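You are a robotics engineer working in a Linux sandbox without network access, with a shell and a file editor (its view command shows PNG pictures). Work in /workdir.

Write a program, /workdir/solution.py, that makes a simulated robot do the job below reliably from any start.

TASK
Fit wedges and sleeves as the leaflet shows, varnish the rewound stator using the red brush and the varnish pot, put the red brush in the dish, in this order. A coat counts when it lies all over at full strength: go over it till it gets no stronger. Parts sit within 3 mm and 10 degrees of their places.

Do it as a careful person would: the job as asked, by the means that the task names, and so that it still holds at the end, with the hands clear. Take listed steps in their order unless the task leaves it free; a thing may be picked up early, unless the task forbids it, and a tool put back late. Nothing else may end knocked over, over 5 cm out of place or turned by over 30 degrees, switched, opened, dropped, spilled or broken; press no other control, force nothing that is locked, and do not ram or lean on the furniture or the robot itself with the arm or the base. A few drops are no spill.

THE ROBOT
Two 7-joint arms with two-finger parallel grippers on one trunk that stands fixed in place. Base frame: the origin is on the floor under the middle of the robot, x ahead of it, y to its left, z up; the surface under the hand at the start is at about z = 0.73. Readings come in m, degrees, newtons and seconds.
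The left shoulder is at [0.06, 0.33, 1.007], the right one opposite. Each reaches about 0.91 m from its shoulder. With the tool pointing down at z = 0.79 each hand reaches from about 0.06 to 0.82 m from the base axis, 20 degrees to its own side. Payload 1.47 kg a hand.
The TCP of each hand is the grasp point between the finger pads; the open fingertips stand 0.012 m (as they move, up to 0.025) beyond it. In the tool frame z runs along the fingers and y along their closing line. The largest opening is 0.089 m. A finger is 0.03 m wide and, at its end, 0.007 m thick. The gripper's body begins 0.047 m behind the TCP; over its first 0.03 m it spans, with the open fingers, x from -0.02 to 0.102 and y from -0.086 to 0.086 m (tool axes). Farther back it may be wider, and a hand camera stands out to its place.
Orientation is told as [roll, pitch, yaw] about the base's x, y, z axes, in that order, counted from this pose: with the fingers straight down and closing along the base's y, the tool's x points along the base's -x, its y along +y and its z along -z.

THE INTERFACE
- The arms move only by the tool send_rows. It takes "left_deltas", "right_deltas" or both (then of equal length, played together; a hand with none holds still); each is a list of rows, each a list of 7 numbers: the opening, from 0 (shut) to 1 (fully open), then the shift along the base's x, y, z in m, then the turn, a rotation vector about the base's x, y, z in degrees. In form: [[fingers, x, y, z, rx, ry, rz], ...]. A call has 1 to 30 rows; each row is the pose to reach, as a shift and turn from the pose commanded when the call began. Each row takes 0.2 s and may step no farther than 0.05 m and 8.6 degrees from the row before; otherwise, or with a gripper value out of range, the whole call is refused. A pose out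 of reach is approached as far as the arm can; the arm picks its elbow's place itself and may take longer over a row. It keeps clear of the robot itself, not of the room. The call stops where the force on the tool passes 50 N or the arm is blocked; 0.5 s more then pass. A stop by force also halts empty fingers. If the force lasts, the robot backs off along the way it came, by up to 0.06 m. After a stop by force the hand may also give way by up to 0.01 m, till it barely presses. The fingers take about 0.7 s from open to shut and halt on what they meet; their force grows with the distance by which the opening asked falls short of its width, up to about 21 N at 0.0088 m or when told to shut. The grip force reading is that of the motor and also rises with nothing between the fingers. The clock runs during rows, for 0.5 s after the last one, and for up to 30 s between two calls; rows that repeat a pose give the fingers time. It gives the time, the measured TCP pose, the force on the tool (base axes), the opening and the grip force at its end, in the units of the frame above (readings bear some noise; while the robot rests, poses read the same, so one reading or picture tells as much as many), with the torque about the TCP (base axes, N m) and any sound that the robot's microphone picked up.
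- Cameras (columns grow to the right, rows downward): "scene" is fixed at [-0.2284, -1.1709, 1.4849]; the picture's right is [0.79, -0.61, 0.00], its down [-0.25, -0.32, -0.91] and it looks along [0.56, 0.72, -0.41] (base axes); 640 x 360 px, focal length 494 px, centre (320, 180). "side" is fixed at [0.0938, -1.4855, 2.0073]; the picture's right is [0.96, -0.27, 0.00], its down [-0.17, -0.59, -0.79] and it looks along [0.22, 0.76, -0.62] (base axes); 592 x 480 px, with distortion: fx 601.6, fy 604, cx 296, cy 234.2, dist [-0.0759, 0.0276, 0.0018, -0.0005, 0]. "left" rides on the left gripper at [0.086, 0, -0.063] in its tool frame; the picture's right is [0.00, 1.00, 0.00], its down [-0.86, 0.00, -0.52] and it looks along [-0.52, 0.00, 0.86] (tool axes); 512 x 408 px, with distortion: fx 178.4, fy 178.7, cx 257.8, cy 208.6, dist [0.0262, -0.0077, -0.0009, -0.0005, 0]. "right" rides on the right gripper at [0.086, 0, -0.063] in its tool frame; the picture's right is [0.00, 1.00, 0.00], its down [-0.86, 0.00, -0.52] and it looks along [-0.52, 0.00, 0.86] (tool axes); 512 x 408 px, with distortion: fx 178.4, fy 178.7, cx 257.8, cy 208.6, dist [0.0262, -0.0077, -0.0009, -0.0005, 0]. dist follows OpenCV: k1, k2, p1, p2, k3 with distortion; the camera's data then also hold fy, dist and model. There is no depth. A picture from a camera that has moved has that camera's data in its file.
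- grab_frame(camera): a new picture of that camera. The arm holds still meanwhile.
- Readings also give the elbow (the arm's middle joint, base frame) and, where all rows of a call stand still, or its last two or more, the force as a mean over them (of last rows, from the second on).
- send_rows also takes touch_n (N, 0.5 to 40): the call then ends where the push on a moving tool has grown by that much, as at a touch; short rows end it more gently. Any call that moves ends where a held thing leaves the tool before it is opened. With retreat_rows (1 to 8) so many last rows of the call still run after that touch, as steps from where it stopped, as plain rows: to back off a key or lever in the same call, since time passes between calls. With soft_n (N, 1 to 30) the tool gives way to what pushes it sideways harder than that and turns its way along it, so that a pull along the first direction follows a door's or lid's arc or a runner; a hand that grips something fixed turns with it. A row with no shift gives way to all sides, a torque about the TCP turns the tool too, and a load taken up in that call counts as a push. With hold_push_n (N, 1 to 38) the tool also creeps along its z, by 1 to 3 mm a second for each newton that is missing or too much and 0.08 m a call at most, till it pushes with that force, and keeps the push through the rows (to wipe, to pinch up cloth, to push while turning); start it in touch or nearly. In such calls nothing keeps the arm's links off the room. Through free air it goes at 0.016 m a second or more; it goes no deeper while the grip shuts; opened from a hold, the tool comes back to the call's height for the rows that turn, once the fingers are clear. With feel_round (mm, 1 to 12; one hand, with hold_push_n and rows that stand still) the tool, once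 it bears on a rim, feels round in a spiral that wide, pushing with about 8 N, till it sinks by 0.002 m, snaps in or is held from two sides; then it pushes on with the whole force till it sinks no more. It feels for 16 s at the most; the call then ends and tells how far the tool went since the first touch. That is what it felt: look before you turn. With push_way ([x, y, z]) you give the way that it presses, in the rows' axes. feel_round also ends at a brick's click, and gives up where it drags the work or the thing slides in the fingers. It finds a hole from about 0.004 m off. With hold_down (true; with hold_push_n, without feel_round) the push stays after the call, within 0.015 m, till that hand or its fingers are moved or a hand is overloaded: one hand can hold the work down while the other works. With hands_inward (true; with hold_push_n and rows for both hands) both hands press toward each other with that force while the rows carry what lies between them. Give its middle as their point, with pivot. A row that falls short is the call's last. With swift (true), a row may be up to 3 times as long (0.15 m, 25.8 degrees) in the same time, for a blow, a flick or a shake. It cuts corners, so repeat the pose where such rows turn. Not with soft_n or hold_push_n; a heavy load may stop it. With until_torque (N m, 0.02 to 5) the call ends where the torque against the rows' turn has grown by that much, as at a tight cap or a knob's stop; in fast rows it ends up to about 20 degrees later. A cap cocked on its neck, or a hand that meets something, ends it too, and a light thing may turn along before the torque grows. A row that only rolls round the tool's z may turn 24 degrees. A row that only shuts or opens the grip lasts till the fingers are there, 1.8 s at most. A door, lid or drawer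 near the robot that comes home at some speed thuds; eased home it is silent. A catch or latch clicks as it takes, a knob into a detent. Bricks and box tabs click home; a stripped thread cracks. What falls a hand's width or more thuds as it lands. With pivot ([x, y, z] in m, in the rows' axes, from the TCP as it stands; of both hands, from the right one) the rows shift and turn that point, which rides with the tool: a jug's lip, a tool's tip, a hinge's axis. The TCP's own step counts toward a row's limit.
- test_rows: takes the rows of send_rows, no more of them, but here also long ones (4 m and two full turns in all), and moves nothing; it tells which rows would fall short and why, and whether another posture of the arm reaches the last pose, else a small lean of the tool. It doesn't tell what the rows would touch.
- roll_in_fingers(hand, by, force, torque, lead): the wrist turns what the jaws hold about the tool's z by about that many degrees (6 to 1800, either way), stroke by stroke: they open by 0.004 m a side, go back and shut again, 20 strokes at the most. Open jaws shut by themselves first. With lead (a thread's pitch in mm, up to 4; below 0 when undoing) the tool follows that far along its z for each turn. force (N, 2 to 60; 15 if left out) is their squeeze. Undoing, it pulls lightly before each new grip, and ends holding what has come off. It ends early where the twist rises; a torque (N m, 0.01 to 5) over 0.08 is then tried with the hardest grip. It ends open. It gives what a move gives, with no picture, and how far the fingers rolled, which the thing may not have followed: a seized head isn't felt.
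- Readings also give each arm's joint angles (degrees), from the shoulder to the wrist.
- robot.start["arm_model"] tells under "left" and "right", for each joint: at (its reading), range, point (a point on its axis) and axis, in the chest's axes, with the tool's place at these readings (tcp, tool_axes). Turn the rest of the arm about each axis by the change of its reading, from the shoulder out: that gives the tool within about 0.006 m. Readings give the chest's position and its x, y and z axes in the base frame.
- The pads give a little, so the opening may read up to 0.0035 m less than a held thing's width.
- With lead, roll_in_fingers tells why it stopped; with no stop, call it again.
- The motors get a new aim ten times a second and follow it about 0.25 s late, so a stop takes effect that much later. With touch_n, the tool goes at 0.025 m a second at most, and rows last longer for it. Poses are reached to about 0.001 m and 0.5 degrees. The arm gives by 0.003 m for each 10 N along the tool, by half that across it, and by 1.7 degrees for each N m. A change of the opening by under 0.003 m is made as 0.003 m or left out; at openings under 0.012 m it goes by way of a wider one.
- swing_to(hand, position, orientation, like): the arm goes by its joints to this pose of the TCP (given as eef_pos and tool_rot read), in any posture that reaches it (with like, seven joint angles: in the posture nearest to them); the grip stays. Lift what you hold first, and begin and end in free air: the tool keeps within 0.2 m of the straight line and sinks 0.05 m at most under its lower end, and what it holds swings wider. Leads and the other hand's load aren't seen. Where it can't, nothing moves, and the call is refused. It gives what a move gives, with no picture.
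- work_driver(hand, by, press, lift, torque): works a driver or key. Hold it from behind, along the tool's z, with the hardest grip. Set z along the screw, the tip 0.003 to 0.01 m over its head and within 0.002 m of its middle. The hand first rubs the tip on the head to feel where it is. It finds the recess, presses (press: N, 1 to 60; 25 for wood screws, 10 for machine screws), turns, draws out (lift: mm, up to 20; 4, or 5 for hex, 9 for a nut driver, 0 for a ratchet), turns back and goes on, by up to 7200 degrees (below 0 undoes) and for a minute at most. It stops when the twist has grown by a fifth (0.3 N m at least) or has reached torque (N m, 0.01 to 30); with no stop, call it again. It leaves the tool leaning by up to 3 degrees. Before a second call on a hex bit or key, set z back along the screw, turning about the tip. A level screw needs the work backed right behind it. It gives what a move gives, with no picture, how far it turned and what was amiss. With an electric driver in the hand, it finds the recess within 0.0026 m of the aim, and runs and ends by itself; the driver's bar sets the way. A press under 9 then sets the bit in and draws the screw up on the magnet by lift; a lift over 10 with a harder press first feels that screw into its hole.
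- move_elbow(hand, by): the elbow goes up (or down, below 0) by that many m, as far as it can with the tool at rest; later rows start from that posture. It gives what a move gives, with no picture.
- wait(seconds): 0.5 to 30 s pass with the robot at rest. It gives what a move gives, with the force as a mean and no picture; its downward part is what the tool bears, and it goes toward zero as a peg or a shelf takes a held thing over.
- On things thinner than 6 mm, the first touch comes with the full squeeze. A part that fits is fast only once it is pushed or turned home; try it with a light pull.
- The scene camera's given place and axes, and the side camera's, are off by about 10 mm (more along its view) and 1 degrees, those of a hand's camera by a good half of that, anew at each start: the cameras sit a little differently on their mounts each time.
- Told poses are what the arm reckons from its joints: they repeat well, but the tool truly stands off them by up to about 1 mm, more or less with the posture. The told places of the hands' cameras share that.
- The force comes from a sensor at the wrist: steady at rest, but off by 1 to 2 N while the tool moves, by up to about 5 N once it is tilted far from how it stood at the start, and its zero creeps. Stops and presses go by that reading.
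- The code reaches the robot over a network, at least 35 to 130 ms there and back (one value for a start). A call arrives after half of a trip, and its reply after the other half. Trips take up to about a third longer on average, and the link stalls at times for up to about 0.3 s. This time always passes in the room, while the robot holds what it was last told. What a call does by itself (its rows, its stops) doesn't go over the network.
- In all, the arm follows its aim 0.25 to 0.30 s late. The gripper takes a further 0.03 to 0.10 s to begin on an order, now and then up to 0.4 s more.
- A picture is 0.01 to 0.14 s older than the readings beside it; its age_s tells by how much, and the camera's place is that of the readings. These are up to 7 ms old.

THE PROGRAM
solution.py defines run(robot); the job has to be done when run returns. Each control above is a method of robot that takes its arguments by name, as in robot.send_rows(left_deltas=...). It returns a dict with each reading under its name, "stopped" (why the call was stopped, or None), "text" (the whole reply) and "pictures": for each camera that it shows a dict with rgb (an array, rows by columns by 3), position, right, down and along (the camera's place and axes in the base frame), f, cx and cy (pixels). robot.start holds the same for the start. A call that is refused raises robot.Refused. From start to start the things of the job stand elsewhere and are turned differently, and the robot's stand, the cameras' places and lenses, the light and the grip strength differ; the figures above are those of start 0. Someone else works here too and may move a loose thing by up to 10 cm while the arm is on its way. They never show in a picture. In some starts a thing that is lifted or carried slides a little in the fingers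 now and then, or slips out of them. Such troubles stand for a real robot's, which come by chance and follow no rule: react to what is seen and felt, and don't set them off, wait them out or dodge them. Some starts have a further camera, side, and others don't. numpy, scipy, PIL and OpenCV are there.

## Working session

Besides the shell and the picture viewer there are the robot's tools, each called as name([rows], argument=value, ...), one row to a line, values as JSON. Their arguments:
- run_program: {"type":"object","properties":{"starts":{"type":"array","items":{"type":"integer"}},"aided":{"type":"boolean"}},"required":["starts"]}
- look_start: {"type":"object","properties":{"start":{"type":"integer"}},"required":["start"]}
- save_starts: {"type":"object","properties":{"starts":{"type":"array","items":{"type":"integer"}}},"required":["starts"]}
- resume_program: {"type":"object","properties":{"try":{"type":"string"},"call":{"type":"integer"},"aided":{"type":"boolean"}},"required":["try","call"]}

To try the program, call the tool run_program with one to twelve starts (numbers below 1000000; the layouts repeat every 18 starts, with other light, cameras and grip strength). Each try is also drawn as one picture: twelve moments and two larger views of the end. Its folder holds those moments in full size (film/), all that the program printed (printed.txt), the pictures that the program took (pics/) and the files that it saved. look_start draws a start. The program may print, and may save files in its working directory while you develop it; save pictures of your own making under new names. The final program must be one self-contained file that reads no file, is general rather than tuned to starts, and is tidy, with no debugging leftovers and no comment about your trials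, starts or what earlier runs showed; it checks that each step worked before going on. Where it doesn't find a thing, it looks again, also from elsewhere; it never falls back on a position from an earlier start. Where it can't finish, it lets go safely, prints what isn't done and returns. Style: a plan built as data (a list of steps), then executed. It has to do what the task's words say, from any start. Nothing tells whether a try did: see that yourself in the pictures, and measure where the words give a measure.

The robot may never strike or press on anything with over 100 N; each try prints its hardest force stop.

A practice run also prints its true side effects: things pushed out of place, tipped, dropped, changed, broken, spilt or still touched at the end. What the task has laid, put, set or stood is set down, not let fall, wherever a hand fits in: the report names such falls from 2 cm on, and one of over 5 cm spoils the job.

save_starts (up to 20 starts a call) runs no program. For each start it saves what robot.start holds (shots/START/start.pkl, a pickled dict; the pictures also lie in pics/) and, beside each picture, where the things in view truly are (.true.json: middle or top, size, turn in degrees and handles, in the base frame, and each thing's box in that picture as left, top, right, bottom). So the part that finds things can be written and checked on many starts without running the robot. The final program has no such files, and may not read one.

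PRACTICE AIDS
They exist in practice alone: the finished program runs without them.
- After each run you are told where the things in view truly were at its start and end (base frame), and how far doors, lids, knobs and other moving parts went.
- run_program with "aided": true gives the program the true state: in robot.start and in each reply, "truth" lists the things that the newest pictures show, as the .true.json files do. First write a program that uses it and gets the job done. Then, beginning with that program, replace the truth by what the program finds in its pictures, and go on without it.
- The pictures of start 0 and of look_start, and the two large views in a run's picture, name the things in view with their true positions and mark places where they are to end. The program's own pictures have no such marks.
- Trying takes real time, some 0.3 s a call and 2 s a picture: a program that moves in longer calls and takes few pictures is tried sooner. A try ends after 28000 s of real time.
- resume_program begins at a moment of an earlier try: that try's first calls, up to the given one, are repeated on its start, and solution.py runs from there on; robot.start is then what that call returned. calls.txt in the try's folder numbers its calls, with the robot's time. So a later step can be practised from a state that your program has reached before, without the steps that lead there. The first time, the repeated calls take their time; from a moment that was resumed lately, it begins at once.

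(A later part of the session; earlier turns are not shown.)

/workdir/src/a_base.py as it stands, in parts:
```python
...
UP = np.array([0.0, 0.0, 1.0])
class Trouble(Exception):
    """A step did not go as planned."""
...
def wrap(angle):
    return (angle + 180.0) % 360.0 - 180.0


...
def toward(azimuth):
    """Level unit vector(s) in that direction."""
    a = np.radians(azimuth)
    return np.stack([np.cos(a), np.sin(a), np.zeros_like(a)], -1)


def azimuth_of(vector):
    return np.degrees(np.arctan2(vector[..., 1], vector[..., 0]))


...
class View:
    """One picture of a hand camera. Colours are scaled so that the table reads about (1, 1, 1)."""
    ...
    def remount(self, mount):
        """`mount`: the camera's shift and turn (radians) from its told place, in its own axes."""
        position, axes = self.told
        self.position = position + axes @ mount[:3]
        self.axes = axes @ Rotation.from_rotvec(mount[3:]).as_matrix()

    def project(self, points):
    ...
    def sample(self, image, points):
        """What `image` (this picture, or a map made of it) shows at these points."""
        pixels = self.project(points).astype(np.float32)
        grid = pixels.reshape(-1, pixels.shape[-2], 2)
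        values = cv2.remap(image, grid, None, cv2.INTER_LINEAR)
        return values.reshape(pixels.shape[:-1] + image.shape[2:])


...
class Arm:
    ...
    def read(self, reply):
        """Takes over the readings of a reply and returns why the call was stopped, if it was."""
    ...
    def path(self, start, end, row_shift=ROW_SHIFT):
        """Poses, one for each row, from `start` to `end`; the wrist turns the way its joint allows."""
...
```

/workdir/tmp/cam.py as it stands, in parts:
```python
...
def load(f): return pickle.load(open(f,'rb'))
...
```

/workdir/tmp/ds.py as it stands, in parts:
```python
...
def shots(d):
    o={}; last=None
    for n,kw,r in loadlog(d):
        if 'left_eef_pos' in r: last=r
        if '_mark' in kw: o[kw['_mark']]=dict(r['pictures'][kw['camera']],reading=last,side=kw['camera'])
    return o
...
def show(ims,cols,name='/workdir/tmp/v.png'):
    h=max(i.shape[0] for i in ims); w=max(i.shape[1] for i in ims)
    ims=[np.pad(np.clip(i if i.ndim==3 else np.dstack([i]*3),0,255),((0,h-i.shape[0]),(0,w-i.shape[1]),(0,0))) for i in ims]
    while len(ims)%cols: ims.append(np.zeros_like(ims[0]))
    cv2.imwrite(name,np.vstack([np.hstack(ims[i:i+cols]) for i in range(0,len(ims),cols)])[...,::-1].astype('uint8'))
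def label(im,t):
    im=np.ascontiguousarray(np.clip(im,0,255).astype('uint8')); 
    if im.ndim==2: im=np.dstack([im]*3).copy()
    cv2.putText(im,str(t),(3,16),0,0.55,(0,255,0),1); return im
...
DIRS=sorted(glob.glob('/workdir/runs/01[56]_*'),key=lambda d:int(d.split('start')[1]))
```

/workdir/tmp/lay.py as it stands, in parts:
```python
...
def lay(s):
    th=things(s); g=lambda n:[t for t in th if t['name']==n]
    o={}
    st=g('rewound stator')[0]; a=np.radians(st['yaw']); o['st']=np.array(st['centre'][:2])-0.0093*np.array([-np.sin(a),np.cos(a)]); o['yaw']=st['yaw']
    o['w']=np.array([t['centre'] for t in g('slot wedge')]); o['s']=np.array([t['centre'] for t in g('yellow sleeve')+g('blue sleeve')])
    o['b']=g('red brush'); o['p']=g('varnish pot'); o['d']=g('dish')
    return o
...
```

```bash
cd /workdir; cat src/dev.py; cat tmp/ds.py; cat tmp/lay.py; cat tmp/c2.py; cat src/x_collect.py
```

```text
# ---- development wrapper (not part of the final program)
import pickle, time, traceback
class Rec:
    def __init__(s,robot):
        s._r=robot; s.start=robot.start; s.Refused=robot.Refused; s.log=[('start',{},s._strip(robot.start))]; s.truth=robot.start.get('truth'); s.t=0
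    def _strip(s,r):
        r=dict(r)
        if r.get('pictures'): r['pictures']={k:{**v,'rgb':cv2.imencode('.png',v['rgb'])[1]} for k,v in r['pictures'].items()}
        return r
    def __getattr__(s,n):
        f=getattr(s._r,n)
        def g(**kw):
            r=f(**kw); s.log.append((n,kw,s._strip(r)))
            if 'truth' in r: s.truth=r['truth']
            s.t=r.get('time_s',s.t)
            if r.get('stopped') and not kw.get('touch_n'): print(f'   [call {len(s.log)-1} stopped: {r["stopped"]}]')
            return r
        return g
    def mark(s,name): s.log[-1][1]['_mark']=name
_run=run
def run(robot):
    global REC
    REC=Rec(robot)
    try: _run(REC)
    except Exception: traceback.print_exc(file=__import__('sys').stdout)
    finally: pickle.dump(REC.log,open('log.pkl','wb'))
import pickle,cv2,numpy as np,glob
def loadlog(d):
    log=pickle.load(open(d+'/log.pkl','rb'))
    for n,kw,r in log:
        for p in (r.get('pictures') or {}).values(): p['rgb']=cv2.imdecode(p['rgb'],1)
    return log
def shots(d):
    o={}; last=None
    for n,kw,r in loadlog(d):
        if 'left_eef_pos' in r: last=r
        if '_mark' in kw: o[kw['_mark']]=dict(r['pictures'][kw['camera']],reading=last,side=kw['camera'])
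    return o
def truth(d):
    th=pickle.load(open(d+'/truth.pkl','rb')); o={}
    for t in th: o.setdefault(t['name'],[]).append(t)
    return o
def show(ims,cols,name='/workdir/tmp/v.png'):
    h=max(i.shape[0] for i in ims); w=max(i.shape[1] for i in ims)
    ims=[np.pad(np.clip(i if i.ndim==3 else np.dstack([i]*3),0,255),((0,h-i.shape[0]),(0,w-i.shape[1]),(0,0))) for i in ims]
    while len(ims)%cols: ims.append(np.zeros_like(ims[0]))
    cv2.imwrite(name,np.vstack([np.hstack(ims[i:i+cols]) for i in range(0,len(ims),cols)])[...,::-1].astype('uint8'))
def label(im,t):
    im=np.ascontiguousarray(np.clip(im,0,255).astype('uint8')); 
    if im.ndim==2: im=np.dstack([im]*3).copy()
    cv2.putText(im,str(t),(3,16),0,0.55,(0,255,0),1); return im
def alltruth(d):
    th={}
    for n,kw,r in pickle.load(open(d+'/log.pkl','rb')):
        for t in r.get('truth',[]): th.setdefault(t['name'],{})[tuple(t.get('centre',t.get('top')))]=t
    return {k:list(v.values()) for k,v in th.items()}
DIRS=sorted(glob.glob('/workdir/runs/01[56]_*'),key=lambda d:int(d.split('start')[1]))
import json,numpy as np,glob,pickle
def things(s):
    th={}
    for f in glob.glob(f'/workdir/shots/{s}/pics/000_*.true.json'):
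        for t in json.load(open(f))['things']:
            th[(t['name'],tuple(t.get('centre',t.get('top'))))]=t
    return list(th.values())
def lay(s):
    th=things(s); g=lambda n:[t for t in th if t['name']==n]
    o={}
    st=g('rewound stator')[0]; a=np.radians(st['yaw']); o['st']=np.array(st['centre'][:2])-0.0093*np.array([-np.sin(a),np.cos(a)]); o['yaw']=st['yaw']
    o['w']=np.array([t['centre'] for t in g('slot wedge')]); o['s']=np.array([t['centre'] for t in g('yellow sleeve')+g('blue sleeve')])
    o['b']=g('red brush'); o['p']=g('varnish pot'); o['d']=g('dish')
    return o
if __name__=='__main__':
  for s in range(18):
    o=lay(s); w=o['w']; sl=o['s']
    f=lambda l:(l[0].get('centre',l[0].get('top'))[:2],l[0]['yaw']) if l else None
    print(s,'st',o['st'].round(3),o['yaw'],'w',len(w),w[:,:2].min(0) if len(w) else '',w[:,:2].max(0) if len(w) else '','sl',len(sl),sl[:,:2].min(0) if len(sl) else '',sl[:,1].max() if len(sl) else '','b',f(o['b']),'p',f(o['p']),'d',f(o['d']))
import sys; sys.path.insert(0,'../src')
from ds import *
from a_base import *
from lay import lay
def mode(c):
    c=c[(c.min(1)>40)&(c.max(1)<250)]
    h=np.log(c[:,[0,2]]/c[:,1:2]); H,a,b=np.histogram2d(h[:,0],h[:,1],80,[[-.4,.4],[-.5,.3]])
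    i,j=np.unravel_index(cv2.GaussianBlur(H,(0,0),1.5).argmax(),H.shape)
    return np.median(c[np.linalg.norm(h-[a[i]+.005,b[j]+.005],axis=1)<.03],0)
for d in DIRS:
    s=shots(d); n=int(d.split('start')[1]); o=lay(n); out=[]
    for k in ['ls0','ls1','lc1','ls2','lr1','rs0','rs2','rd']:
        if k not in s: continue
        V=View(s[k],np.zeros(6),0,np.ones(3))
        X,Y=np.meshgrid(np.arange(.42,.8,.005),np.arange(-.55,.5,.005)); G=np.stack([X,Y,X*0+.73],-1)
        c=V.sample(V.rgb,G)[V.sample(V.clear,G)>.99]; m=mode(c); out.append(f'{m[1]:.0f}:{m[0]/m[1]:.2f},{m[2]/m[1]:.2f}')
    print(n,*out)
def run(robot):
    L=Arm(robot,'left'); R=Arm(robot,'right'); L.opening=R.opening=0
    seen={}
    def shot(A,pose,name):
        try: A.move(pose)
        except Trouble as e: print(name,e)
        A.look(); robot.mark(name)
        err=np.linalg.norm(A.position-pose.position)
        j=robot.log[-2][2][A.side+'_joint angles']
        if err>0.003: print(name,'err',round(err,4),round(A.stretch(pose),3),round(A.twist(pose)),j)
        A.send([[0,0,0,0,0,0,0]])
        for t in robot.truth: seen[(t['name'],tuple(t.get('centre',t.get('top'))))]=t
    def cam(A,c,tw,lean): return A.within_reach(Pose.putting(CAMERA_IN_TOOL,np.array(c),A.outward(np.array(c))+tw,lean))
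    shot(R,cam(R,[0.42,-0.25,1.15],130,0),'rs0')
    shot(R,cam(R,[0.55,-0.22,1.15],70,25),'rs1')
    shot(R,cam(R,[0.62,-0.36,1.15],0,30),'rs2')
    R.move(Pose(np.array([0.36,-0.40,1.10]),0,0))
    shot(L,cam(L,[0.42,0.08,1.15],-130,0),'ls0')
    shot(L,cam(L,[0.55,0.04,1.15],-70,25),'ls1')
    g=lambda n:[t for k,t in seen.items() if k[0]==n]
    st=g('rewound stator')[0]; C=at_height(np.array(st['centre'])-0.0093*toward(st['yaw']+90),0.8195)
    for i,(h,tw,le) in enumerate([(1.01,-100,5),(1.03,-50,25),(1.05,0,45),(1.0,0,0),(1.03,50,25),(1.01,100,5)]):
        shot(L,L.pose_to_see(C,h,tw,le),f'lc{i}')
    shot(L,cam(L,[0.55,0.30,1.10],70,25),'ls2')
    W=np.mean([t['centre'] for t in g('slot wedge')],0); S=np.mean([t['centre'] for t in g('yellow sleeve')+g('blue sleeve')],0)
    M=(2*W+S)/3
    for i,(h,tw,le,sl) in enumerate([(0.98,70,0,22),(1.0,0,20,12),(0.98,-70,0,22)]):
        shot(L,L.pose_to_see(M,h+0.02,tw,le,sl),f'lr{i}')
    L.move(Pose(np.array([0.36,0.40,1.10]),0,0))
    for i,(h,tw,le) in enumerate([(1.03,-70,20),(1.05,0,45),(1.0,0,5),(1.03,70,20)]):
        shot(R,R.pose_to_see(C,h,tw,le),f'rc{i}')
    for n,k in [('red brush','b'),('varnish pot','p'),('dish','d')]:
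        t=g(n)[0]; P=np.array(t.get('centre',t.get('top')))
        shot(R,R.pose_to_see(P,1.04,30,25),'r'+k)
    pickle.dump(list(seen.values()),open('truth.pkl','wb'))
```

```bash
cd /workdir/tmp; cat ba0.py; cat pv.py; python lay.py | cut -c1-260; python -c "
from ds import *
s=shots('/workdir/runs/016_start0')
show([label(s[k]['rgb'],k) for k in ['ls0','ls1','ls2','lc0','lc3','lc5','lr0','lr1','lr2']],3)"
```

```text
from cam import *
import glob
from scipy.optimize import least_squares
fs=sorted(glob.glob('../runs/004_start0/[lht]*.pkl')); P=[load(f) for f in fs]
res=0.0002
def slotgrid(st,k,r0,half=0.009):
    a=st[3]+np.radians(20*k); u=np.array([np.cos(a),np.sin(a),0]); v=np.array([-u[1],u[0],0])
    g=np.arange(-half,half+1e-9,res); R,T=np.meshgrid(g,g,indexing='ij')
    c=np.array(st[:3])+r0*u
    return c+R[...,None]*u+T[...,None]*v,c,u,v
def feat(rgb):
    f=rgb.astype('float32'); return f[...,2]-0.6*f[...,0]
g=np.arange(-0.007,0.007+1e-9,res); R,T=np.meshgrid(g,g,indexing='ij'); R=R+0.053
tm=np.where(R<0.0475,0.1,1.0); tm[(abs(T)<0.0033)&(R>0.049)&(R<0.053)]=0; tm[(abs(T)<0.0033)&(R>=0.053)&(R<0.0575)]=-1; tm[(abs(T)<0.001)&(R<0.049)]=0
tm=cv2.GaussianBlur(tm.astype('float32'),(0,0),3)
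he=np.zeros(6); st=np.array([0.453,-0.016,0.817,np.radians(-2)])
for it in range(5):
    obs=[]; pats=[]
    for i,p in enumerate(P):
        c=Cam(p,he); F=feat(p['rgb'])
        for k in range(0,18,2):
            G,c0,u,v=slotgrid(st,k,0.053,0.014 if it==0 else 0.009)
            a=c.sample(G,F); m=cv2.matchTemplate(a,tm,cv2.TM_CCOEFF_NORMED); _,mx,_,(x,y)=cv2.minMaxLoc(m)
            n=m.shape[0]//2
            if mx>0.6 and 0<x<2*n and 0<y<2*n:
                dx=(m[y,x+1]-m[y,x-1])/(2*(2*mx-m[y,x+1]-m[y,x-1])); dy=(m[y+1,x]-m[y-1,x])/(2*(2*mx-m[y+1,x]-m[y-1,x]))
                obs.append((i,k,c.proj(c0+u*(y+dy-n)*res+v*(x+dx-n)*res)))
    def fun(x):
        cs=[Cam(p,x[:6]) for p in P]; o=[]
        for i,k,uv in obs:
            a=x[9]+np.radians(20*k); o.append(cs[i].proj(x[6:9]+x[10]*np.array([np.cos(a),np.sin(a),0]))-uv)
        return np.concatenate(o)
    r=least_squares(fun,np.r_[he,st,0.053],loss='soft_l1',f_scale=0.5,x_scale=1e-3); he=r.x[:6]; st=r.x[6:10]
    print(len(obs),np.round(he[:3]*1000,2),np.round(np.degrees(he[3:]),2),np.round(st[:3],4),np.degrees(st[3]),r.x[10],np.sqrt(np.mean(r.fun**2)),np.median(abs(r.fun)))
e=r.fun.reshape(-1,2)
for i,f in enumerate(fs):
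    m=np.array([o[0]==i for o in obs]); print(f[-9:],m.sum(),e[m].mean(0).round(2),e[m].std(0).round(2))
np.save('he0.npy',r.x)
import sys; sys.path.insert(0,'../src')
from ds import *
from a_base import *
s=shots(sys.argv[1]); he=np.load('he0.npy')[:6]; C=np.array([0.4515,-0.0165,0.842])
a=np.arange(-10,370,0.25); r=np.arange(0.045,0.1,0.0003); G=C+r[:,None,None]*toward(a)[None]
ims=[View(s[k],he,0).sample(s[k]['rgb'],G).astype(float) for k in sys.argv[2:]]
f=lambda i:(i[...,1]-i[...,2])/(i[...,0]+10)
out=ims+[np.dstack([np.clip(128+400*(f(i)-f(ims[0])),0,255)]*3) for i in ims[1:]]
out=[label(o,'') for o in out]
for o in out:
    for x in range(0,361,60): cv2.putText(o,str(x),(int((x+10)*4),12),0,.45,(0,255,0),1)
show(out,1)
0 st [ 0.451 -0.016] -162.0 w 3 [0.538 0.195] [0.578 0.231] sl 4 [0.4   0.141] 0.249 b ([0.381, -0.341], 135.0) p ([0.621, -0.261], -121.0) d ([0.6, -0.409], -106.0)
1 st [ 0.545 -0.014] 148.0 w 9 [0.592 0.159] [0.678 0.231] sl 4 [0.5   0.141] 0.249 b ([0.62, -0.243], -168.0) p ([0.83, -0.222], 171.0) d None
2 st [0.657 0.15 ] 100.0 w 9 [0.642 0.309] [0.728 0.381] sl 4 [0.55  0.291] 0.399 b ([0.495, -0.122], 100.0) p ([0.83, -0.099], 83.0) d None
3 st [0.657 0.183] -179.0 w 9 [0.592 0.309] [0.678 0.381] sl 4 [0.5   0.291] 0.399 b ([0.536, -0.098], 71.0) p ([0.666, -0.105], 18.0) d None
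4 st [0.447 0.097] -170.0 w 9 [0.542 0.259] [0.628 0.331] sl 4 [0.45  0.241] 0.349 b ([0.424, -0.267], 124.0) p ([0.646, -0.138], -59.0) d None
5 st [ 0.62  -0.033] 106.0 w 5 [0.588 0.109] [0.628 0.181] sl 4 [0.45  0.091] 0.199 b ([0.359, 0.047], -96.0) p ([0.413, -0.356], -16.0) d ([0.633, -0.392], -66.0)
6 st [0.556 0.007] 88.0 w 6 [0.592 0.159] [0.678 0.231] sl 4 [0.5   0.141] 0.249 b ([0.467, -0.247], 116.0) p ([0.609, -0.286], -139.0) d ([0.742, -0.282], 2.0)
7 st [0.516 0.077] -95.0 w 9 [0.542 0.259] [0.628 0.331] sl 4 [0.45  0.241] 0.349 b ([0.521, -0.087], -177.0) p ([0.716, -0.191], -44.0) d None
8 st [0.541 0.014] -173.0 w 6 [0.642 0.209] [0.728 0.281] sl 4 [0.55  0.191] 0.299 b ([0.588, -0.297], -84.0) p ([0.783, -0.2], 165.0) d ([0.74, -0.353], -114.0)
9 st [ 0.634 -0.059] -16.0 w 8 [0.592 0.159] [0.678 0.231] sl 4 [0.5   0.141] 0.249 b ([0.441, -0.225], 58.0) p ([0.598, -0.255], -162.0) d ([0.65, -0.425], -90.0)
10 st [ 0.586 -0.065] 107.0 w 5 [0.538 0.109] [0.578 0.181] sl 4 [0.4   0.091] 0.199 b ([0.423, -0.272], -8.0) p ([0.587, -0.27], -166.0) d ([0.54, -0.412], -75.0)
11 st [0.723 0.017] -167.0 w 6 [0.642 0.159] [0.728 0.231] sl 4 [0.55  0.141] 0.249 b ([0.511, -0.349], 117.0) p ([0.638, -0.295], -66.0) d ([0.674, -0.43], -90.0)
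12 st [ 0.466 -0.028] 94.0 w 6 [0.588 0.109] [0.628 0.181] sl 4 [0.45  0.091] 0.199 b ([0.508, -0.292], 64.0) p ([0.642, -0.346], 83.0) d ([0.619, -0.466], -93.0)
13 st [ 0.517 -0.005] -95.0 w 9 [0.492 0.209] [0.578 0.281] sl 4 [0.4   0.191] 0.299 b ([0.317, 0.061], -89.0) p ([0.63, -0.203], -72.0) d None
14 st [ 0.597 -0.064] 118.0 w 9 [0.492 0.109] [0.578 0.181] sl 4 [0.4   0.091] 0.199 b ([0.409, -0.333], -152.0) p ([0.584, -0.288], 106.0) d None
15 st [ 0.523 -0.022] -109.0 w 0   sl 4 [0.45  0.141] 0.249 b ([0.412, -0.265], 117.0) p ([0.703, -0.249], 115.0) d ([0.607, -0.402], -70.0)
16 st [ 0.596 -0.1  ] -115.0 w 9 [0.542 0.109] [0.628 0.181] sl 4 [0.45  0.091] 0.199 b ([0.478, -0.283], 0.0) p ([0.713, -0.327], -171.0) d None
17 st [ 0.661 -0.013] -2.0 w 5 [0.638 0.159] [0.678 0.231] sl 4 [0.5   0.141] 0.249 b ([0.548, -0.274], -153.0) p ([0.707, -0.26], -170.0) d ([0.644, -0.427], -69.0)
```

View /workdir/tmp/v.png

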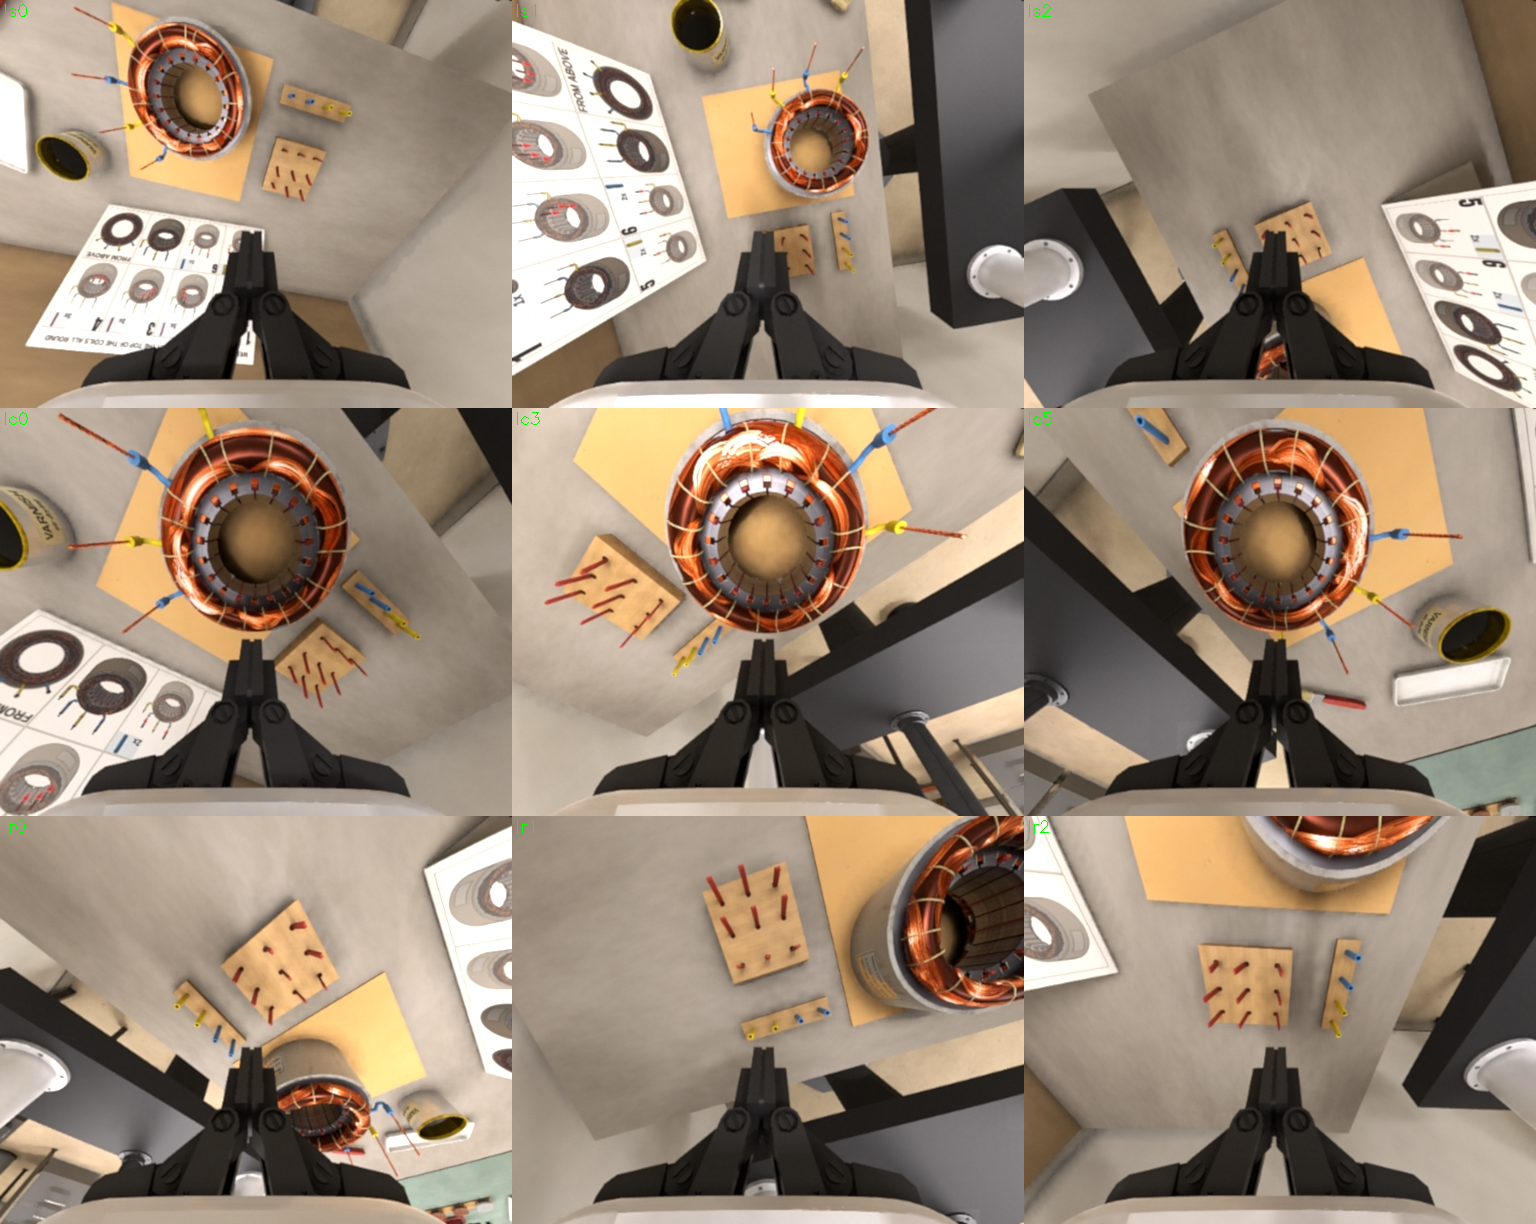

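```bash
cd /workdir/tmp; python -c "
from ds import *
ims=[]
for d in DIRS:
    s=shots(d)
    if 'lc3' in s: ims.append(label(s['lc3']['rgb'][:260,60:450],d[-8:]))
show(ims,4)"
```

```text
(no output)
```

View /workdir/tmp/v.png

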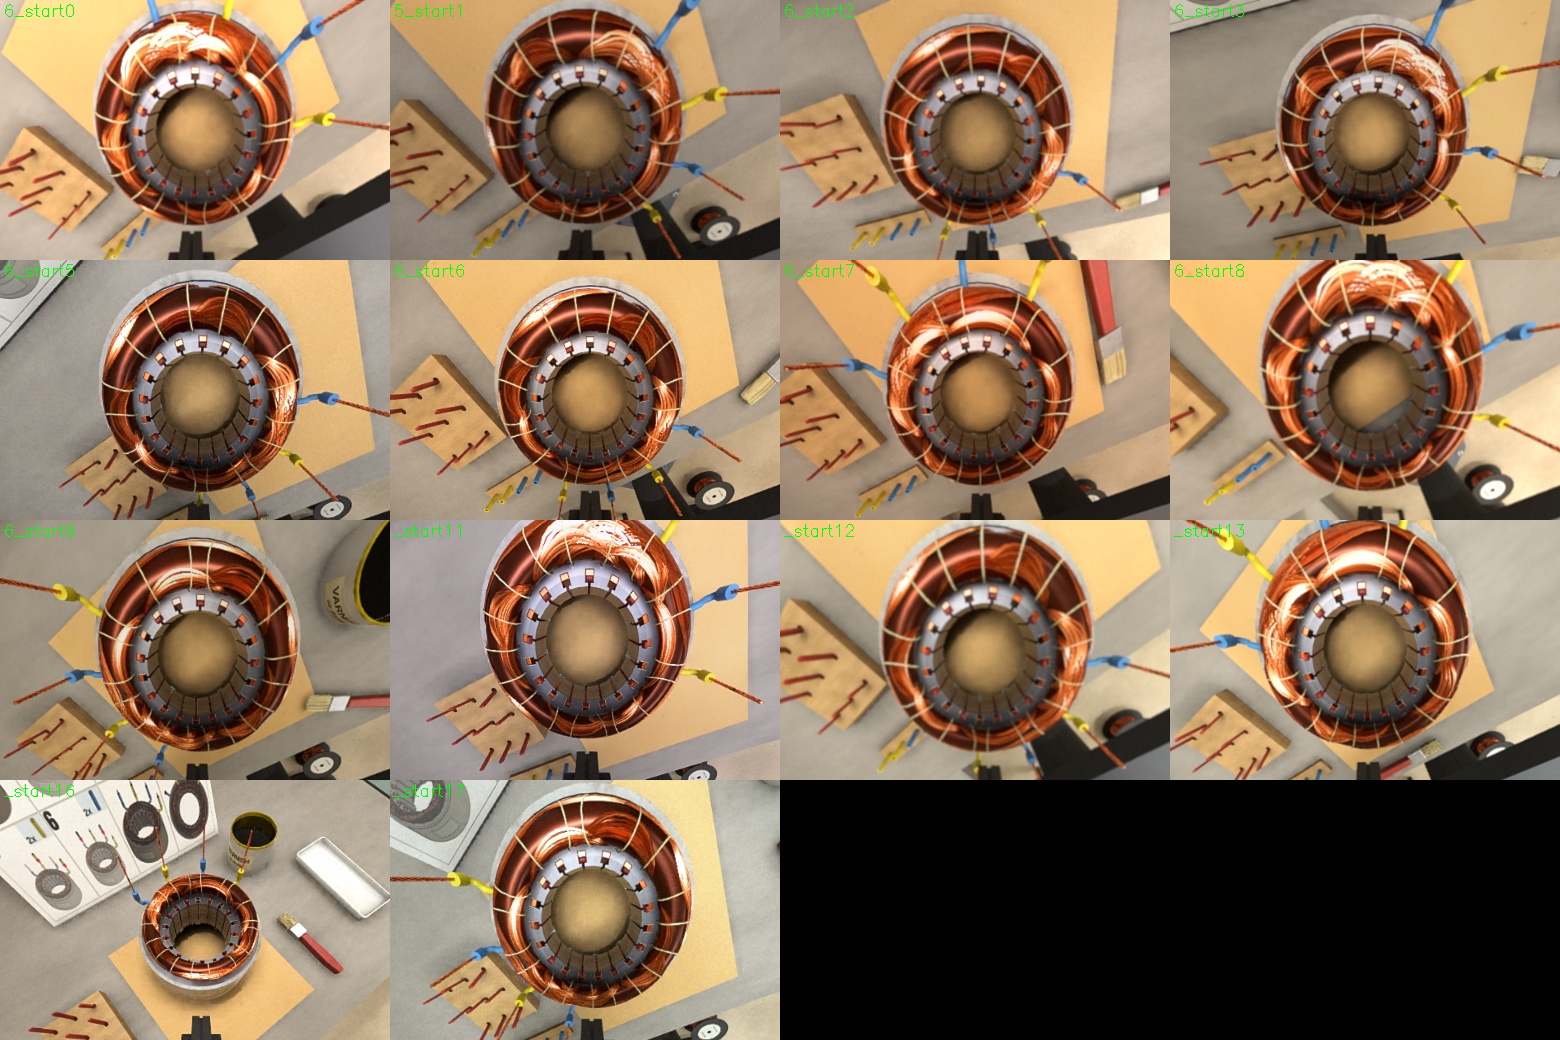

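```bash
cd /workdir/tmp; cat > v1.py <<'E'
import sys; sys.path.insert(0,'../src')
from ds import *
from a_base import *
s=shots('/workdir/runs/016_start0'); he=np.load('he0.npy')[:6]; C=np.array([0.4515,-0.0165,0.8197])
a=np.arange(-12,248,0.17)-2.16; r=np.arange(0.040,0.066,0.00016); G=C+r[:,None,None]*toward(a)[None]
ims=[View(s[k],he,0,np.ones(3)).sample(s[k]['rgb'],G).astype(float)*1.3 for k in ['lc0','lc1','lc3','lc4','lc5']]
show(ims,1)
E
python v1.py
```

```text
(no output)
```

View /workdir/tmp/v.png

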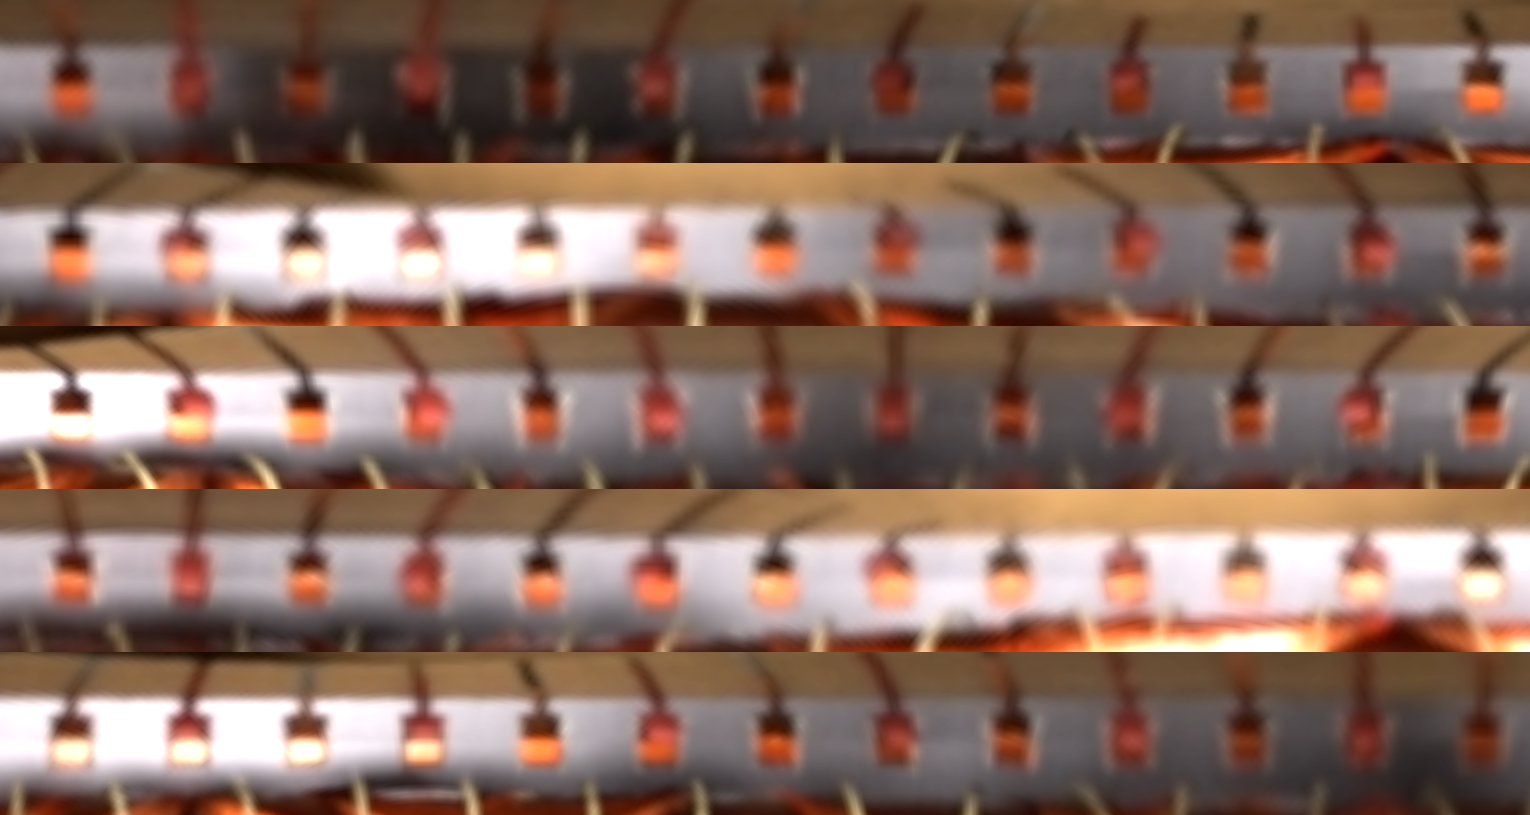

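```bash
cd /workdir; cat > src/b_stator.py <<'E'


# ----------------------------------------------------------------- the things
TABLE = 0.7305
WORK_AREA = (np.array([0.24, -0.60]), np.array([1.0, 0.56]))

# The stator. Angles count from the first slot of the leaflet; the odd slots come wedged.
CORE_TOP, COIL_TOP = 0.8195, 0.8455
BORE, CHANNEL, COPPER_END, SLOT_WIDTH = 0.047, (0.050, 0.0537), 0.058, 0.0067
SLOT_COUNT, SLOT_RADIUS, WEDGE_PROUD = 18, 0.0519, 0.0075
COIL_BAND, HOUSING = (0.059, 0.083), 0.093
LEAD_RADIUS, COLLAR_TOP, LEAD_TOP = 0.112, 0.835, 0.891
LEADS = ((42.0, "yellow"), (74.0, "blue"), (106.0, "yellow"), (138.0, "blue"))

# Mixes of red, green and blue that are about 0 on grey, wood and card, and about 1 on that colour.
TINTS = {"red": (1.0, -2.0, 1.0), "copper": (2.0, -3.0, 1.0), "yellow": (-1.5, 2.5, -1.0), "blue": (-1.2, 0.2, 1.0)}


def tint(view, name):
    """Map of how strongly each pixel has that colour."""
    return view.rgb @ np.float32(TINTS[name]) / (view.rgb.mean(-1) + 0.15)


def level_grid(low, high, z, step):
    x, y = np.meshgrid(np.arange(low[0], high[0] + step / 2, step), np.arange(low[1], high[1] + step / 2, step),
                       indexing="ij")
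    return np.stack([x, y, np.full_like(x, z)], -1)


def square_round(centre, half, step):
    return level_grid(centre - half, centre + half, centre[2], step)


def peak(scores):
    """Index (with fractions) and value of the best score."""
    index = np.array(np.unravel_index(scores.argmax(), scores.shape))
    best, fine = scores[tuple(index)], index.astype(float)
    for axis, step in enumerate(np.eye(scores.ndim, dtype=int)):
        if 0 < index[axis] < scores.shape[axis] - 1:
            before, after = scores[tuple(index - step)], scores[tuple(index + step)]
            fine[axis] += (after - before) / (2 * (2 * best - before - after) + 1e-9)
    return fine, best


def table_colour_in(views):
    """The commonest colour on the work area."""
    grid = level_grid((0.42, -0.55), (0.80, 0.50), TABLE, 0.005)
    colours = np.concatenate([view.sample(view.rgb, grid)[view.sample(view.clear, grid) > 0.99] for view in views])
    colours = colours[(colours.min(1) > 40) & (colours.max(1) < 250)]
    chroma = np.log(colours[:, [0, 2]] / colours[:, 1:2])
    counts = np.histogram2d(*chroma.T, 80, [[-0.4, 0.4], [-0.5, 0.3]])[0]
    commonest = (peak(cv2.GaussianBlur(counts, (0, 0), 1.5))[0] + 0.5) * 0.01 + [-0.4, -0.5]
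    return np.median(colours[np.linalg.norm(chroma - commonest, axis=1) < 0.03], 0)


def plan_map(views, feature, grid):
    """Mean of a feature over the views that show each grid point, and where any does."""
    weights = np.array([view.sample(view.clear, grid) for view in views])
    values = np.array([view.sample(feature(view).astype(np.float32), grid) for view in views])
    return (values * weights).sum(0) / (weights.sum(0) + 1e-3), weights.max(0)


# ------------------------------------------------------------ seeing the stator
class Stator(namedtuple("Stator", "centre yaw")):
    """`centre`: where the axis meets the top of the core."""

    def point(self, angle, radius, z=CORE_TOP):
        rise = np.multiply.outer(np.asarray(z) - CORE_TOP, UP)
        return self.centre + np.asarray(radius)[..., None] * toward(self.yaw + np.asarray(angle)) + rise

    def slot(self, number):
        return self.point(number * 360.0 / SLOT_COUNT, SLOT_RADIUS)


def spot_coils(views):
    """Rough centre of the ring of copper coils, or None."""
    step = 0.003
    grid = level_grid(*WORK_AREA, COIL_TOP - 0.006, step)
    copper = plan_map(views, lambda view: np.clip(tint(view, "copper") - 0.3, 0, 0.5) * 2, grid)[0]
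    radius = np.linalg.norm(square_round(np.zeros(3), 36 * step, step), axis=-1)
    band, beside = (radius > COIL_BAND[0]) & (radius < COIL_BAND[1]), (radius < 0.04) | (abs(radius - 0.1) < 0.008)
    index, score = peak(cv2.filter2D(copper, -1, band / band.sum() - beside / beside.sum()))
    return np.append(WORK_AREA[0] + index * step, CORE_TOP) if score > 0.35 else None


def spot_slots(view, near):
    """The stator as one close view shows it, with its turn known up to a slot's pitch; and the score."""
    step, size, search = 0.0006, 100, 30
    grid = square_round(near, (size + search) * step, step)
    steel = np.clip(view.rgb[..., 2] / (view.rgb[..., 0] + 0.05), 0.3, 1.0)
    steel, seen = view.sample(steel, grid), view.sample(view.clear, grid)
    offsets = square_round(np.zeros(3), size * step, step)
    ring = abs(np.linalg.norm(offsets, axis=-1) - 0.054) < 0.004
    waves = np.radians(SLOT_COUNT * azimuth_of(offsets))
    plain, cosine, sine = (cv2.matchTemplate((steel - 0.65) * seen, np.float32(ring * pattern / ring.sum()), cv2.TM_CCORR)
                           for pattern in (1.0, -np.cos(waves), -np.sin(waves)))
    index, score = peak(np.hypot(cosine, sine) + 0.3 * plain)
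    i, j = np.round(index).astype(int)
    yaw = np.degrees(np.arctan2(sine[i, j], cosine[i, j])) / SLOT_COUNT
    return Stator(near + np.append(index - search, 0) * step, yaw), score


def turn_by_leads(views, stators):
    """The stators turned by whole slots till the coloured leads are where they belong."""
    pitch = 360.0 / SLOT_COUNT
    first = stators[0].yaw
    stators = [stator._replace(yaw=first + (stator.yaw - first + pitch / 2) % pitch - pitch / 2) for stator in stators]
    turns, heights = np.arange(SLOT_COUNT) * pitch, np.linspace(COLLAR_TOP - 0.012, COLLAR_TOP - 0.002, 4)
    scores = np.zeros(SLOT_COUNT)
    for view, stator in zip(views, stators):
        for angle, colour in LEADS:
            points = stator.point(angle + turns[:, None], LEAD_RADIUS, heights[None, :])
            colours = cv2.dilate(np.clip(tint(view, colour), 0, 0.7) * view.clear, np.ones((3, 3)))
            scores += view.sample(colours, points).mean(1)
    second, best = np.sort(scores)[-2:]
    if best < 1.3 * second:
        raise Trouble("the stator's leads are not clear to see")
    return [stator._replace(yaw=stator.yaw + turns[scores.argmax()]) for stator in stators]


def slot_patterns(view, stator, number, wedged, step, size):
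    """Orthonormal patterns of which the picture of a slot is made, whatever the light on its faces."""
    radial = toward(stator.yaw + number * 360.0 / SLOT_COUNT)
    along, across = np.mgrid[-size:size + 1, -size:size + 1] * step
    radius = along + SLOT_RADIUS + 0.001

    def box(low, high, width, shift=(0.0, 0.0)):
        inside = np.minimum(np.minimum(radius - shift[0] - low, high - radius + shift[0]), width / 2 - abs(across - shift[1]))
        return np.clip(inside / step + 0.5, 0, 1)

    sight = stator.slot(number) - view.position
    faces = [np.clip((BORE - np.hypot(radius, across)) / step + 0.5, 0, 1),
             np.maximum(box(*CHANNEL, SLOT_WIDTH), box(BORE, CHANNEL[1], 0.002)), box(CHANNEL[1], COPPER_END, SLOT_WIDTH)]
    if wedged:
        slant = np.array([sight @ radial, sight @ np.cross(UP, radial)]) / -sight[2]
        wedge = [box(SLOT_RADIUS - 0.0015, SLOT_RADIUS + 0.0015, 0.006, slant * h) for h in np.linspace(0, WEDGE_PROUD, 8)]
        faces = [face * (1 - np.max(wedge, 0)) for face in faces] + [wedge[-1], np.max(wedge, 0) - wedge[-1]]
    blur = 0.7 * np.linalg.norm(sight) / view.matrix[0, 0] / step
    patterns = [np.ones_like(along), along, across] + [cv2.GaussianBlur(face, (0, 0), blur) for face in faces]
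    patterns = np.linalg.qr(np.reshape(patterns, (len(patterns), -1)).T)[0].T
    return np.float32(patterns.reshape(-1, *along.shape))


def slot_pixel(view, stator, number, wedged, search):
    """Where the picture shows a slot that is expected within `search` of its place, or None."""
    step, size = 0.0004, 17
    margin = int(search / step)
    radial = toward(stator.yaw + number * 360.0 / SLOT_COUNT)
    frame = np.array([radial, np.cross(UP, radial)]) * step
    offsets = np.moveaxis(np.mgrid[-size - margin:size + margin + 1, -size - margin:size + margin + 1], 0, -1)
    grid = stator.slot(number) + 0.001 * radial + offsets @ frame
    if view.sample(view.clear, grid[margin:-margin, margin:-margin]).min() < 0.5:
        return None
    patch = view.sample(view.rgb, grid)
    parts = np.array([sum(cv2.matchTemplate(patch[..., c], pattern, cv2.TM_CCORR) ** 2 for c in range(3))
                      for pattern in slot_patterns(view, stator, number, wedged, step, size)])
    total = cv2.matchTemplate((patch ** 2).sum(-1), np.ones((2 * size + 1,) * 2, np.float32), cv2.TM_CCORR)
    index, explained = peak(parts[3:].sum(0) / (total - parts[:3].sum(0) + 1e-6))
    if explained < 0.7 or abs(index - margin).max() > margin - 1:
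        return None
    return view.project(stator.slot(number) + (index - margin) @ frame)


def slot_sightings(view, stator, wedged, search=0.0025):
    """Numbers of the slots that a view shows, and their pixels."""
    pixels = {number: slot_pixel(view, stator, number, number in wedged, search) for number in range(SLOT_COUNT)}
    numbers = [number for number, pixel in pixels.items() if pixel is not None]
    return np.array(numbers), np.reshape([pixels[number] for number in numbers], (-1, 2))


def calibrate(views, near, wedged):
    """The camera's true mount and the stator's place, from close views with the hand turned differently."""
    spotted = [(view, *spot_slots(view, near)) for view in views]
    spotted = [(view, stator) for view, stator, score in spotted if score > 0.05]
    if len(spotted) < 3:
        raise Trouble("the stator's slots are not clear to see")
    views, guesses = zip(*spotted)
    guesses = turn_by_leads(views, guesses)
    guess = np.concatenate([np.zeros(6), near, [guesses[0].yaw]])

    def misfit(values):
        stator = Stator(values[6:9], values[9])
        errors = [values[:3] / 0.02, values[3:6] / 0.04, [(values[8] - CORE_TOP) / 0.002]]
        for view, (numbers, pixels) in zip(views, sightings):
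            view.remount(values[:6])
            errors.append((view.project(stator.slot(numbers)) - pixels).ravel())
        return np.concatenate(errors)

    for _ in range(2):
        sightings = [slot_sightings(view, stator, wedged) for view, stator in zip(views, guesses)]
        guess = least_squares(misfit, guess, loss="soft_l1", f_scale=0.3, x_scale=[1e-3] * 9 + [0.1]).x
        errors = misfit(guess)[7:]
        guesses = [Stator(guess[6:9], guess[9])] * len(views)
    DBG.update(n=[len(s[0]) for s in sightings], e=errors, sight=sightings, views=views)
    if len(errors) < 60 or np.median(abs(errors)) > 0.6:
        raise Trouble("the views of the stator do not agree")
    return guess[:6], guesses[0]
DBG = {}
E
cat > tmp/lib.py <<'E'
import sys,glob,time
from ds import *
from lay import lay
import os
for f in sorted(glob.glob('/workdir/src/[a-w]_*.py')): exec(compile(open(f).read(),f,'exec'))
def views(d):
    s=shots(d); col={}
    for side in ('left','right'):
        col[side]=table_colour_in([View(p,np.zeros(6),0,np.ones(3)) for k,p in s.items() if k.startswith(side[0]+'s')])
    return {k:View(p,np.zeros(6),0,col[p['side']]) for k,p in s.items()}
num=lambda d:int(d.split('start')[1])
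ODD=set(range(1,18,2))
E
cat > tmp/v2.py <<'E'
from lib import *
import pickle
out={}
for d in DIRS:
    if num(d)==16: continue
    V=views(d); o=lay(num(d)); t=time.time()
    c=spot_coils([V[k] for k in ('ls0','ls1')]); c2=spot_coils([V[k] for k in ('rs0','rs1','rs2')])
    print(num(d),'coarse',((c[:2]-o['st'])*1000).round(),((c2[:2]-o['st'])*1000).round() if c2 is not None else None,end=' ')
    for side,ks in (('L',['lc0','lc1','lc3','lc4','lc5']),('R',['rc0','rc2','rc3'])):
        vs=[V[k] for k in ks]
        try: m,st=calibrate(vs,c,ODD)
        except Trouble as e: print(side,e,[round(float(spot_slots(v,c)[1]),3) for v in vs]); continue
        out[num(d),side]=(m,tuple(st))
        print('\n   ',side,(m[:3]*1000).round(1),np.degrees(m[3:]).round(2),((st.centre-[*o['st'],CORE_TOP])*1000).round(1),round(wrap(st.yaw-o['yaw']-160),2),DBG['n'],round(np.median(abs(DBG['e'])),2),round(DBG['e'].std(),2),end='')
    print('  t',round(time.time()-t,1))
pickle.dump(out,open('cal.pkl','wb'))
E
cd tmp; python v2.py
```

```text
0 coarse [ 1. -4.] [ 4. -9.] 
    L [2.  4.1 1.8] [ 0.22  0.72 -0.23] [ 0.5 -0.3  0.8] -159.66 [13, 18, 13, 18, 18] 0.1 0.19
    R [ 2.  -0.1 -9.9] [-0.15 -0.41  0.05] [-0.9  0.2  1.5] -160.46 [18, 17, 18] 0.12 0.3  t 14.5
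1 coarse [-2. -2.] [-2. -8.] 
    L [4.6 4.7 0.2] [ 0.08 -0.32 -0.23] [0.9 0.7 1.7] -159.67 [14, 18, 14, 18, 18] 0.1 0.19
    R [ 1.7  0.  -6.1] [0.15 0.06 0.02] [-0.7  0.9 -0. ] -159.37 [18, 14, 17] 0.07 0.12  t 14.9
2 coarse [-2. -2.] None 
    L [ 0.4  5.  -5.9] [ 0.75 -0.17 -0.17] [0.4 1.3 1.8] -160.48 [16, 18, 14, 18, 18] 0.13 0.23
    R [ 0.5  1.6 -0.1] [-0.28  0.37  0.74] [-0.5  0.4  0.9] -160.35 [18, 18, 17] 0.09 0.18  t 14.0
3 coarse [-5.  2.] None 
    L [-3.3  1.  -7.3] [-0.16 -0.63  0.05] [0.5 1.8 1.8] -160.43 [16, 18, 15, 18, 15] 0.1 0.18R the views of the stator do not agree [0.191, 0.208, 0.191]
  t 14.3
5 coarse [1. 1.] [ 1. -5.] 
    L [-1.2 -3.8  2.8] [ 0.22  0.38 -0.56] [0.4 0.1 0.8] -160.06 [15, 18, 13, 17, 17] 0.1 0.16
    R [-1.3  4.9 -5.6] [-0.49 -0.12 -0.07] [-0.8  0.   0.6] -160.52 [18, 16, 18] 0.09 0.13  t 15.2
6 coarse [-2.  4.] [  2. -17.] 
    L [-0.5  1.9 -9.4] [ 0.02 -0.32  0.02] [1.8 0.2 1.2] -160.7 [13, 18, 14, 18, 18] 0.09 0.14R the views of the stator do not agree [0.155, 0.146, 0.151]
  t 15.3
7 coarse [-0. -0.] None 
    L [-3.6  0.9 -6.8] [-0.11  0.68 -0.09] [0.7 0.4 1.2] -160.61 [13, 18, 15, 18, 17] 0.1 0.19
    R [ 8.7  6.5 -9.4] [-0.31  0.18  0.06] [-0.6  1.   1.6] -160.41 [18, 13, 17] 0.07 0.11  t 14.4
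8 coarse [-5. -4.] [-5. -6.] L the views of the stator do not agree [0.189, 0.189, 0.189, 0.193, 0.189]

    R [ 5.8 -1.3 -1.3] [-0.24  0.17  0.02] [ 1.3 -0.4  0.5] -159.73 [18, 11, 17] 0.09 0.17  t 17.7
9 coarse [1. 1.] [-3. -4.] 
    L [ 0.3 -3.8  2.7] [ 0.2   0.31 -0.18] [-1.5 -0.1  0.3] -160.25 [14, 18, 13, 18, 18] 0.1 0.17
    R [-0.2 -0.9 -0.8] [-0.18 -0.21 -0.04] [-0.7 -0.6  0.3] -160.24 [18, 16, 18] 0.08 0.13  t 15.7
11 coarse [-0. -5.] [-4.  1.] 
    L [-0.6  3.2  3.4] [ 0.03  0.56 -0.3 ] [1.1 0.1 0.9] -159.75 [11, 18, 16, 17, 12] 0.12 0.18
    R [0.1 2.  2.7] [-0.16 -0.05  0.83] [0.7 1.8 2.2] -159.92 [18, 17, 17] 0.11 0.16  t 14.8
12 coarse [-3.  5.] [  3. -13.] 
    L [-5.7 -3.8 10.3] [ 0.45  0.02 -1.04] [ 1.8 -1.4 -0.3] -159.65 [14, 18, 12, 18, 17] 0.2 0.28
    R [ -0.3   1.6 -10.2] [-0.41  0.6   0.06] [ 1.3 -1.9  0.3] -159.81 [18, 16, 17] 0.12 0.32  t 14.3
13 coarse [-1. -3.] [ -1. -11.] L the views of the stator do not agree [0.191, 0.195, 0.19, 0.185, 0.197]
R the views of the stator do not agree [0.204, 0.201, 0.199]
  t 14.5
17 coarse [-2. -0.] [-2. -2.] 
    L [-2.3 -1.5  2.4] [-0.13  0.12  0.51] [ 0.2 -1.6 -0.4] -159.7 [15, 18, 15, 18, 18] 0.1 0.15
    R [-2.6  4.7 -2.9] [-0.39  0.46  0.1 ] [ 0.3 -0.   0.9] -159.4 [18, 17, 18] 0.07 0.1  t 14.0
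```

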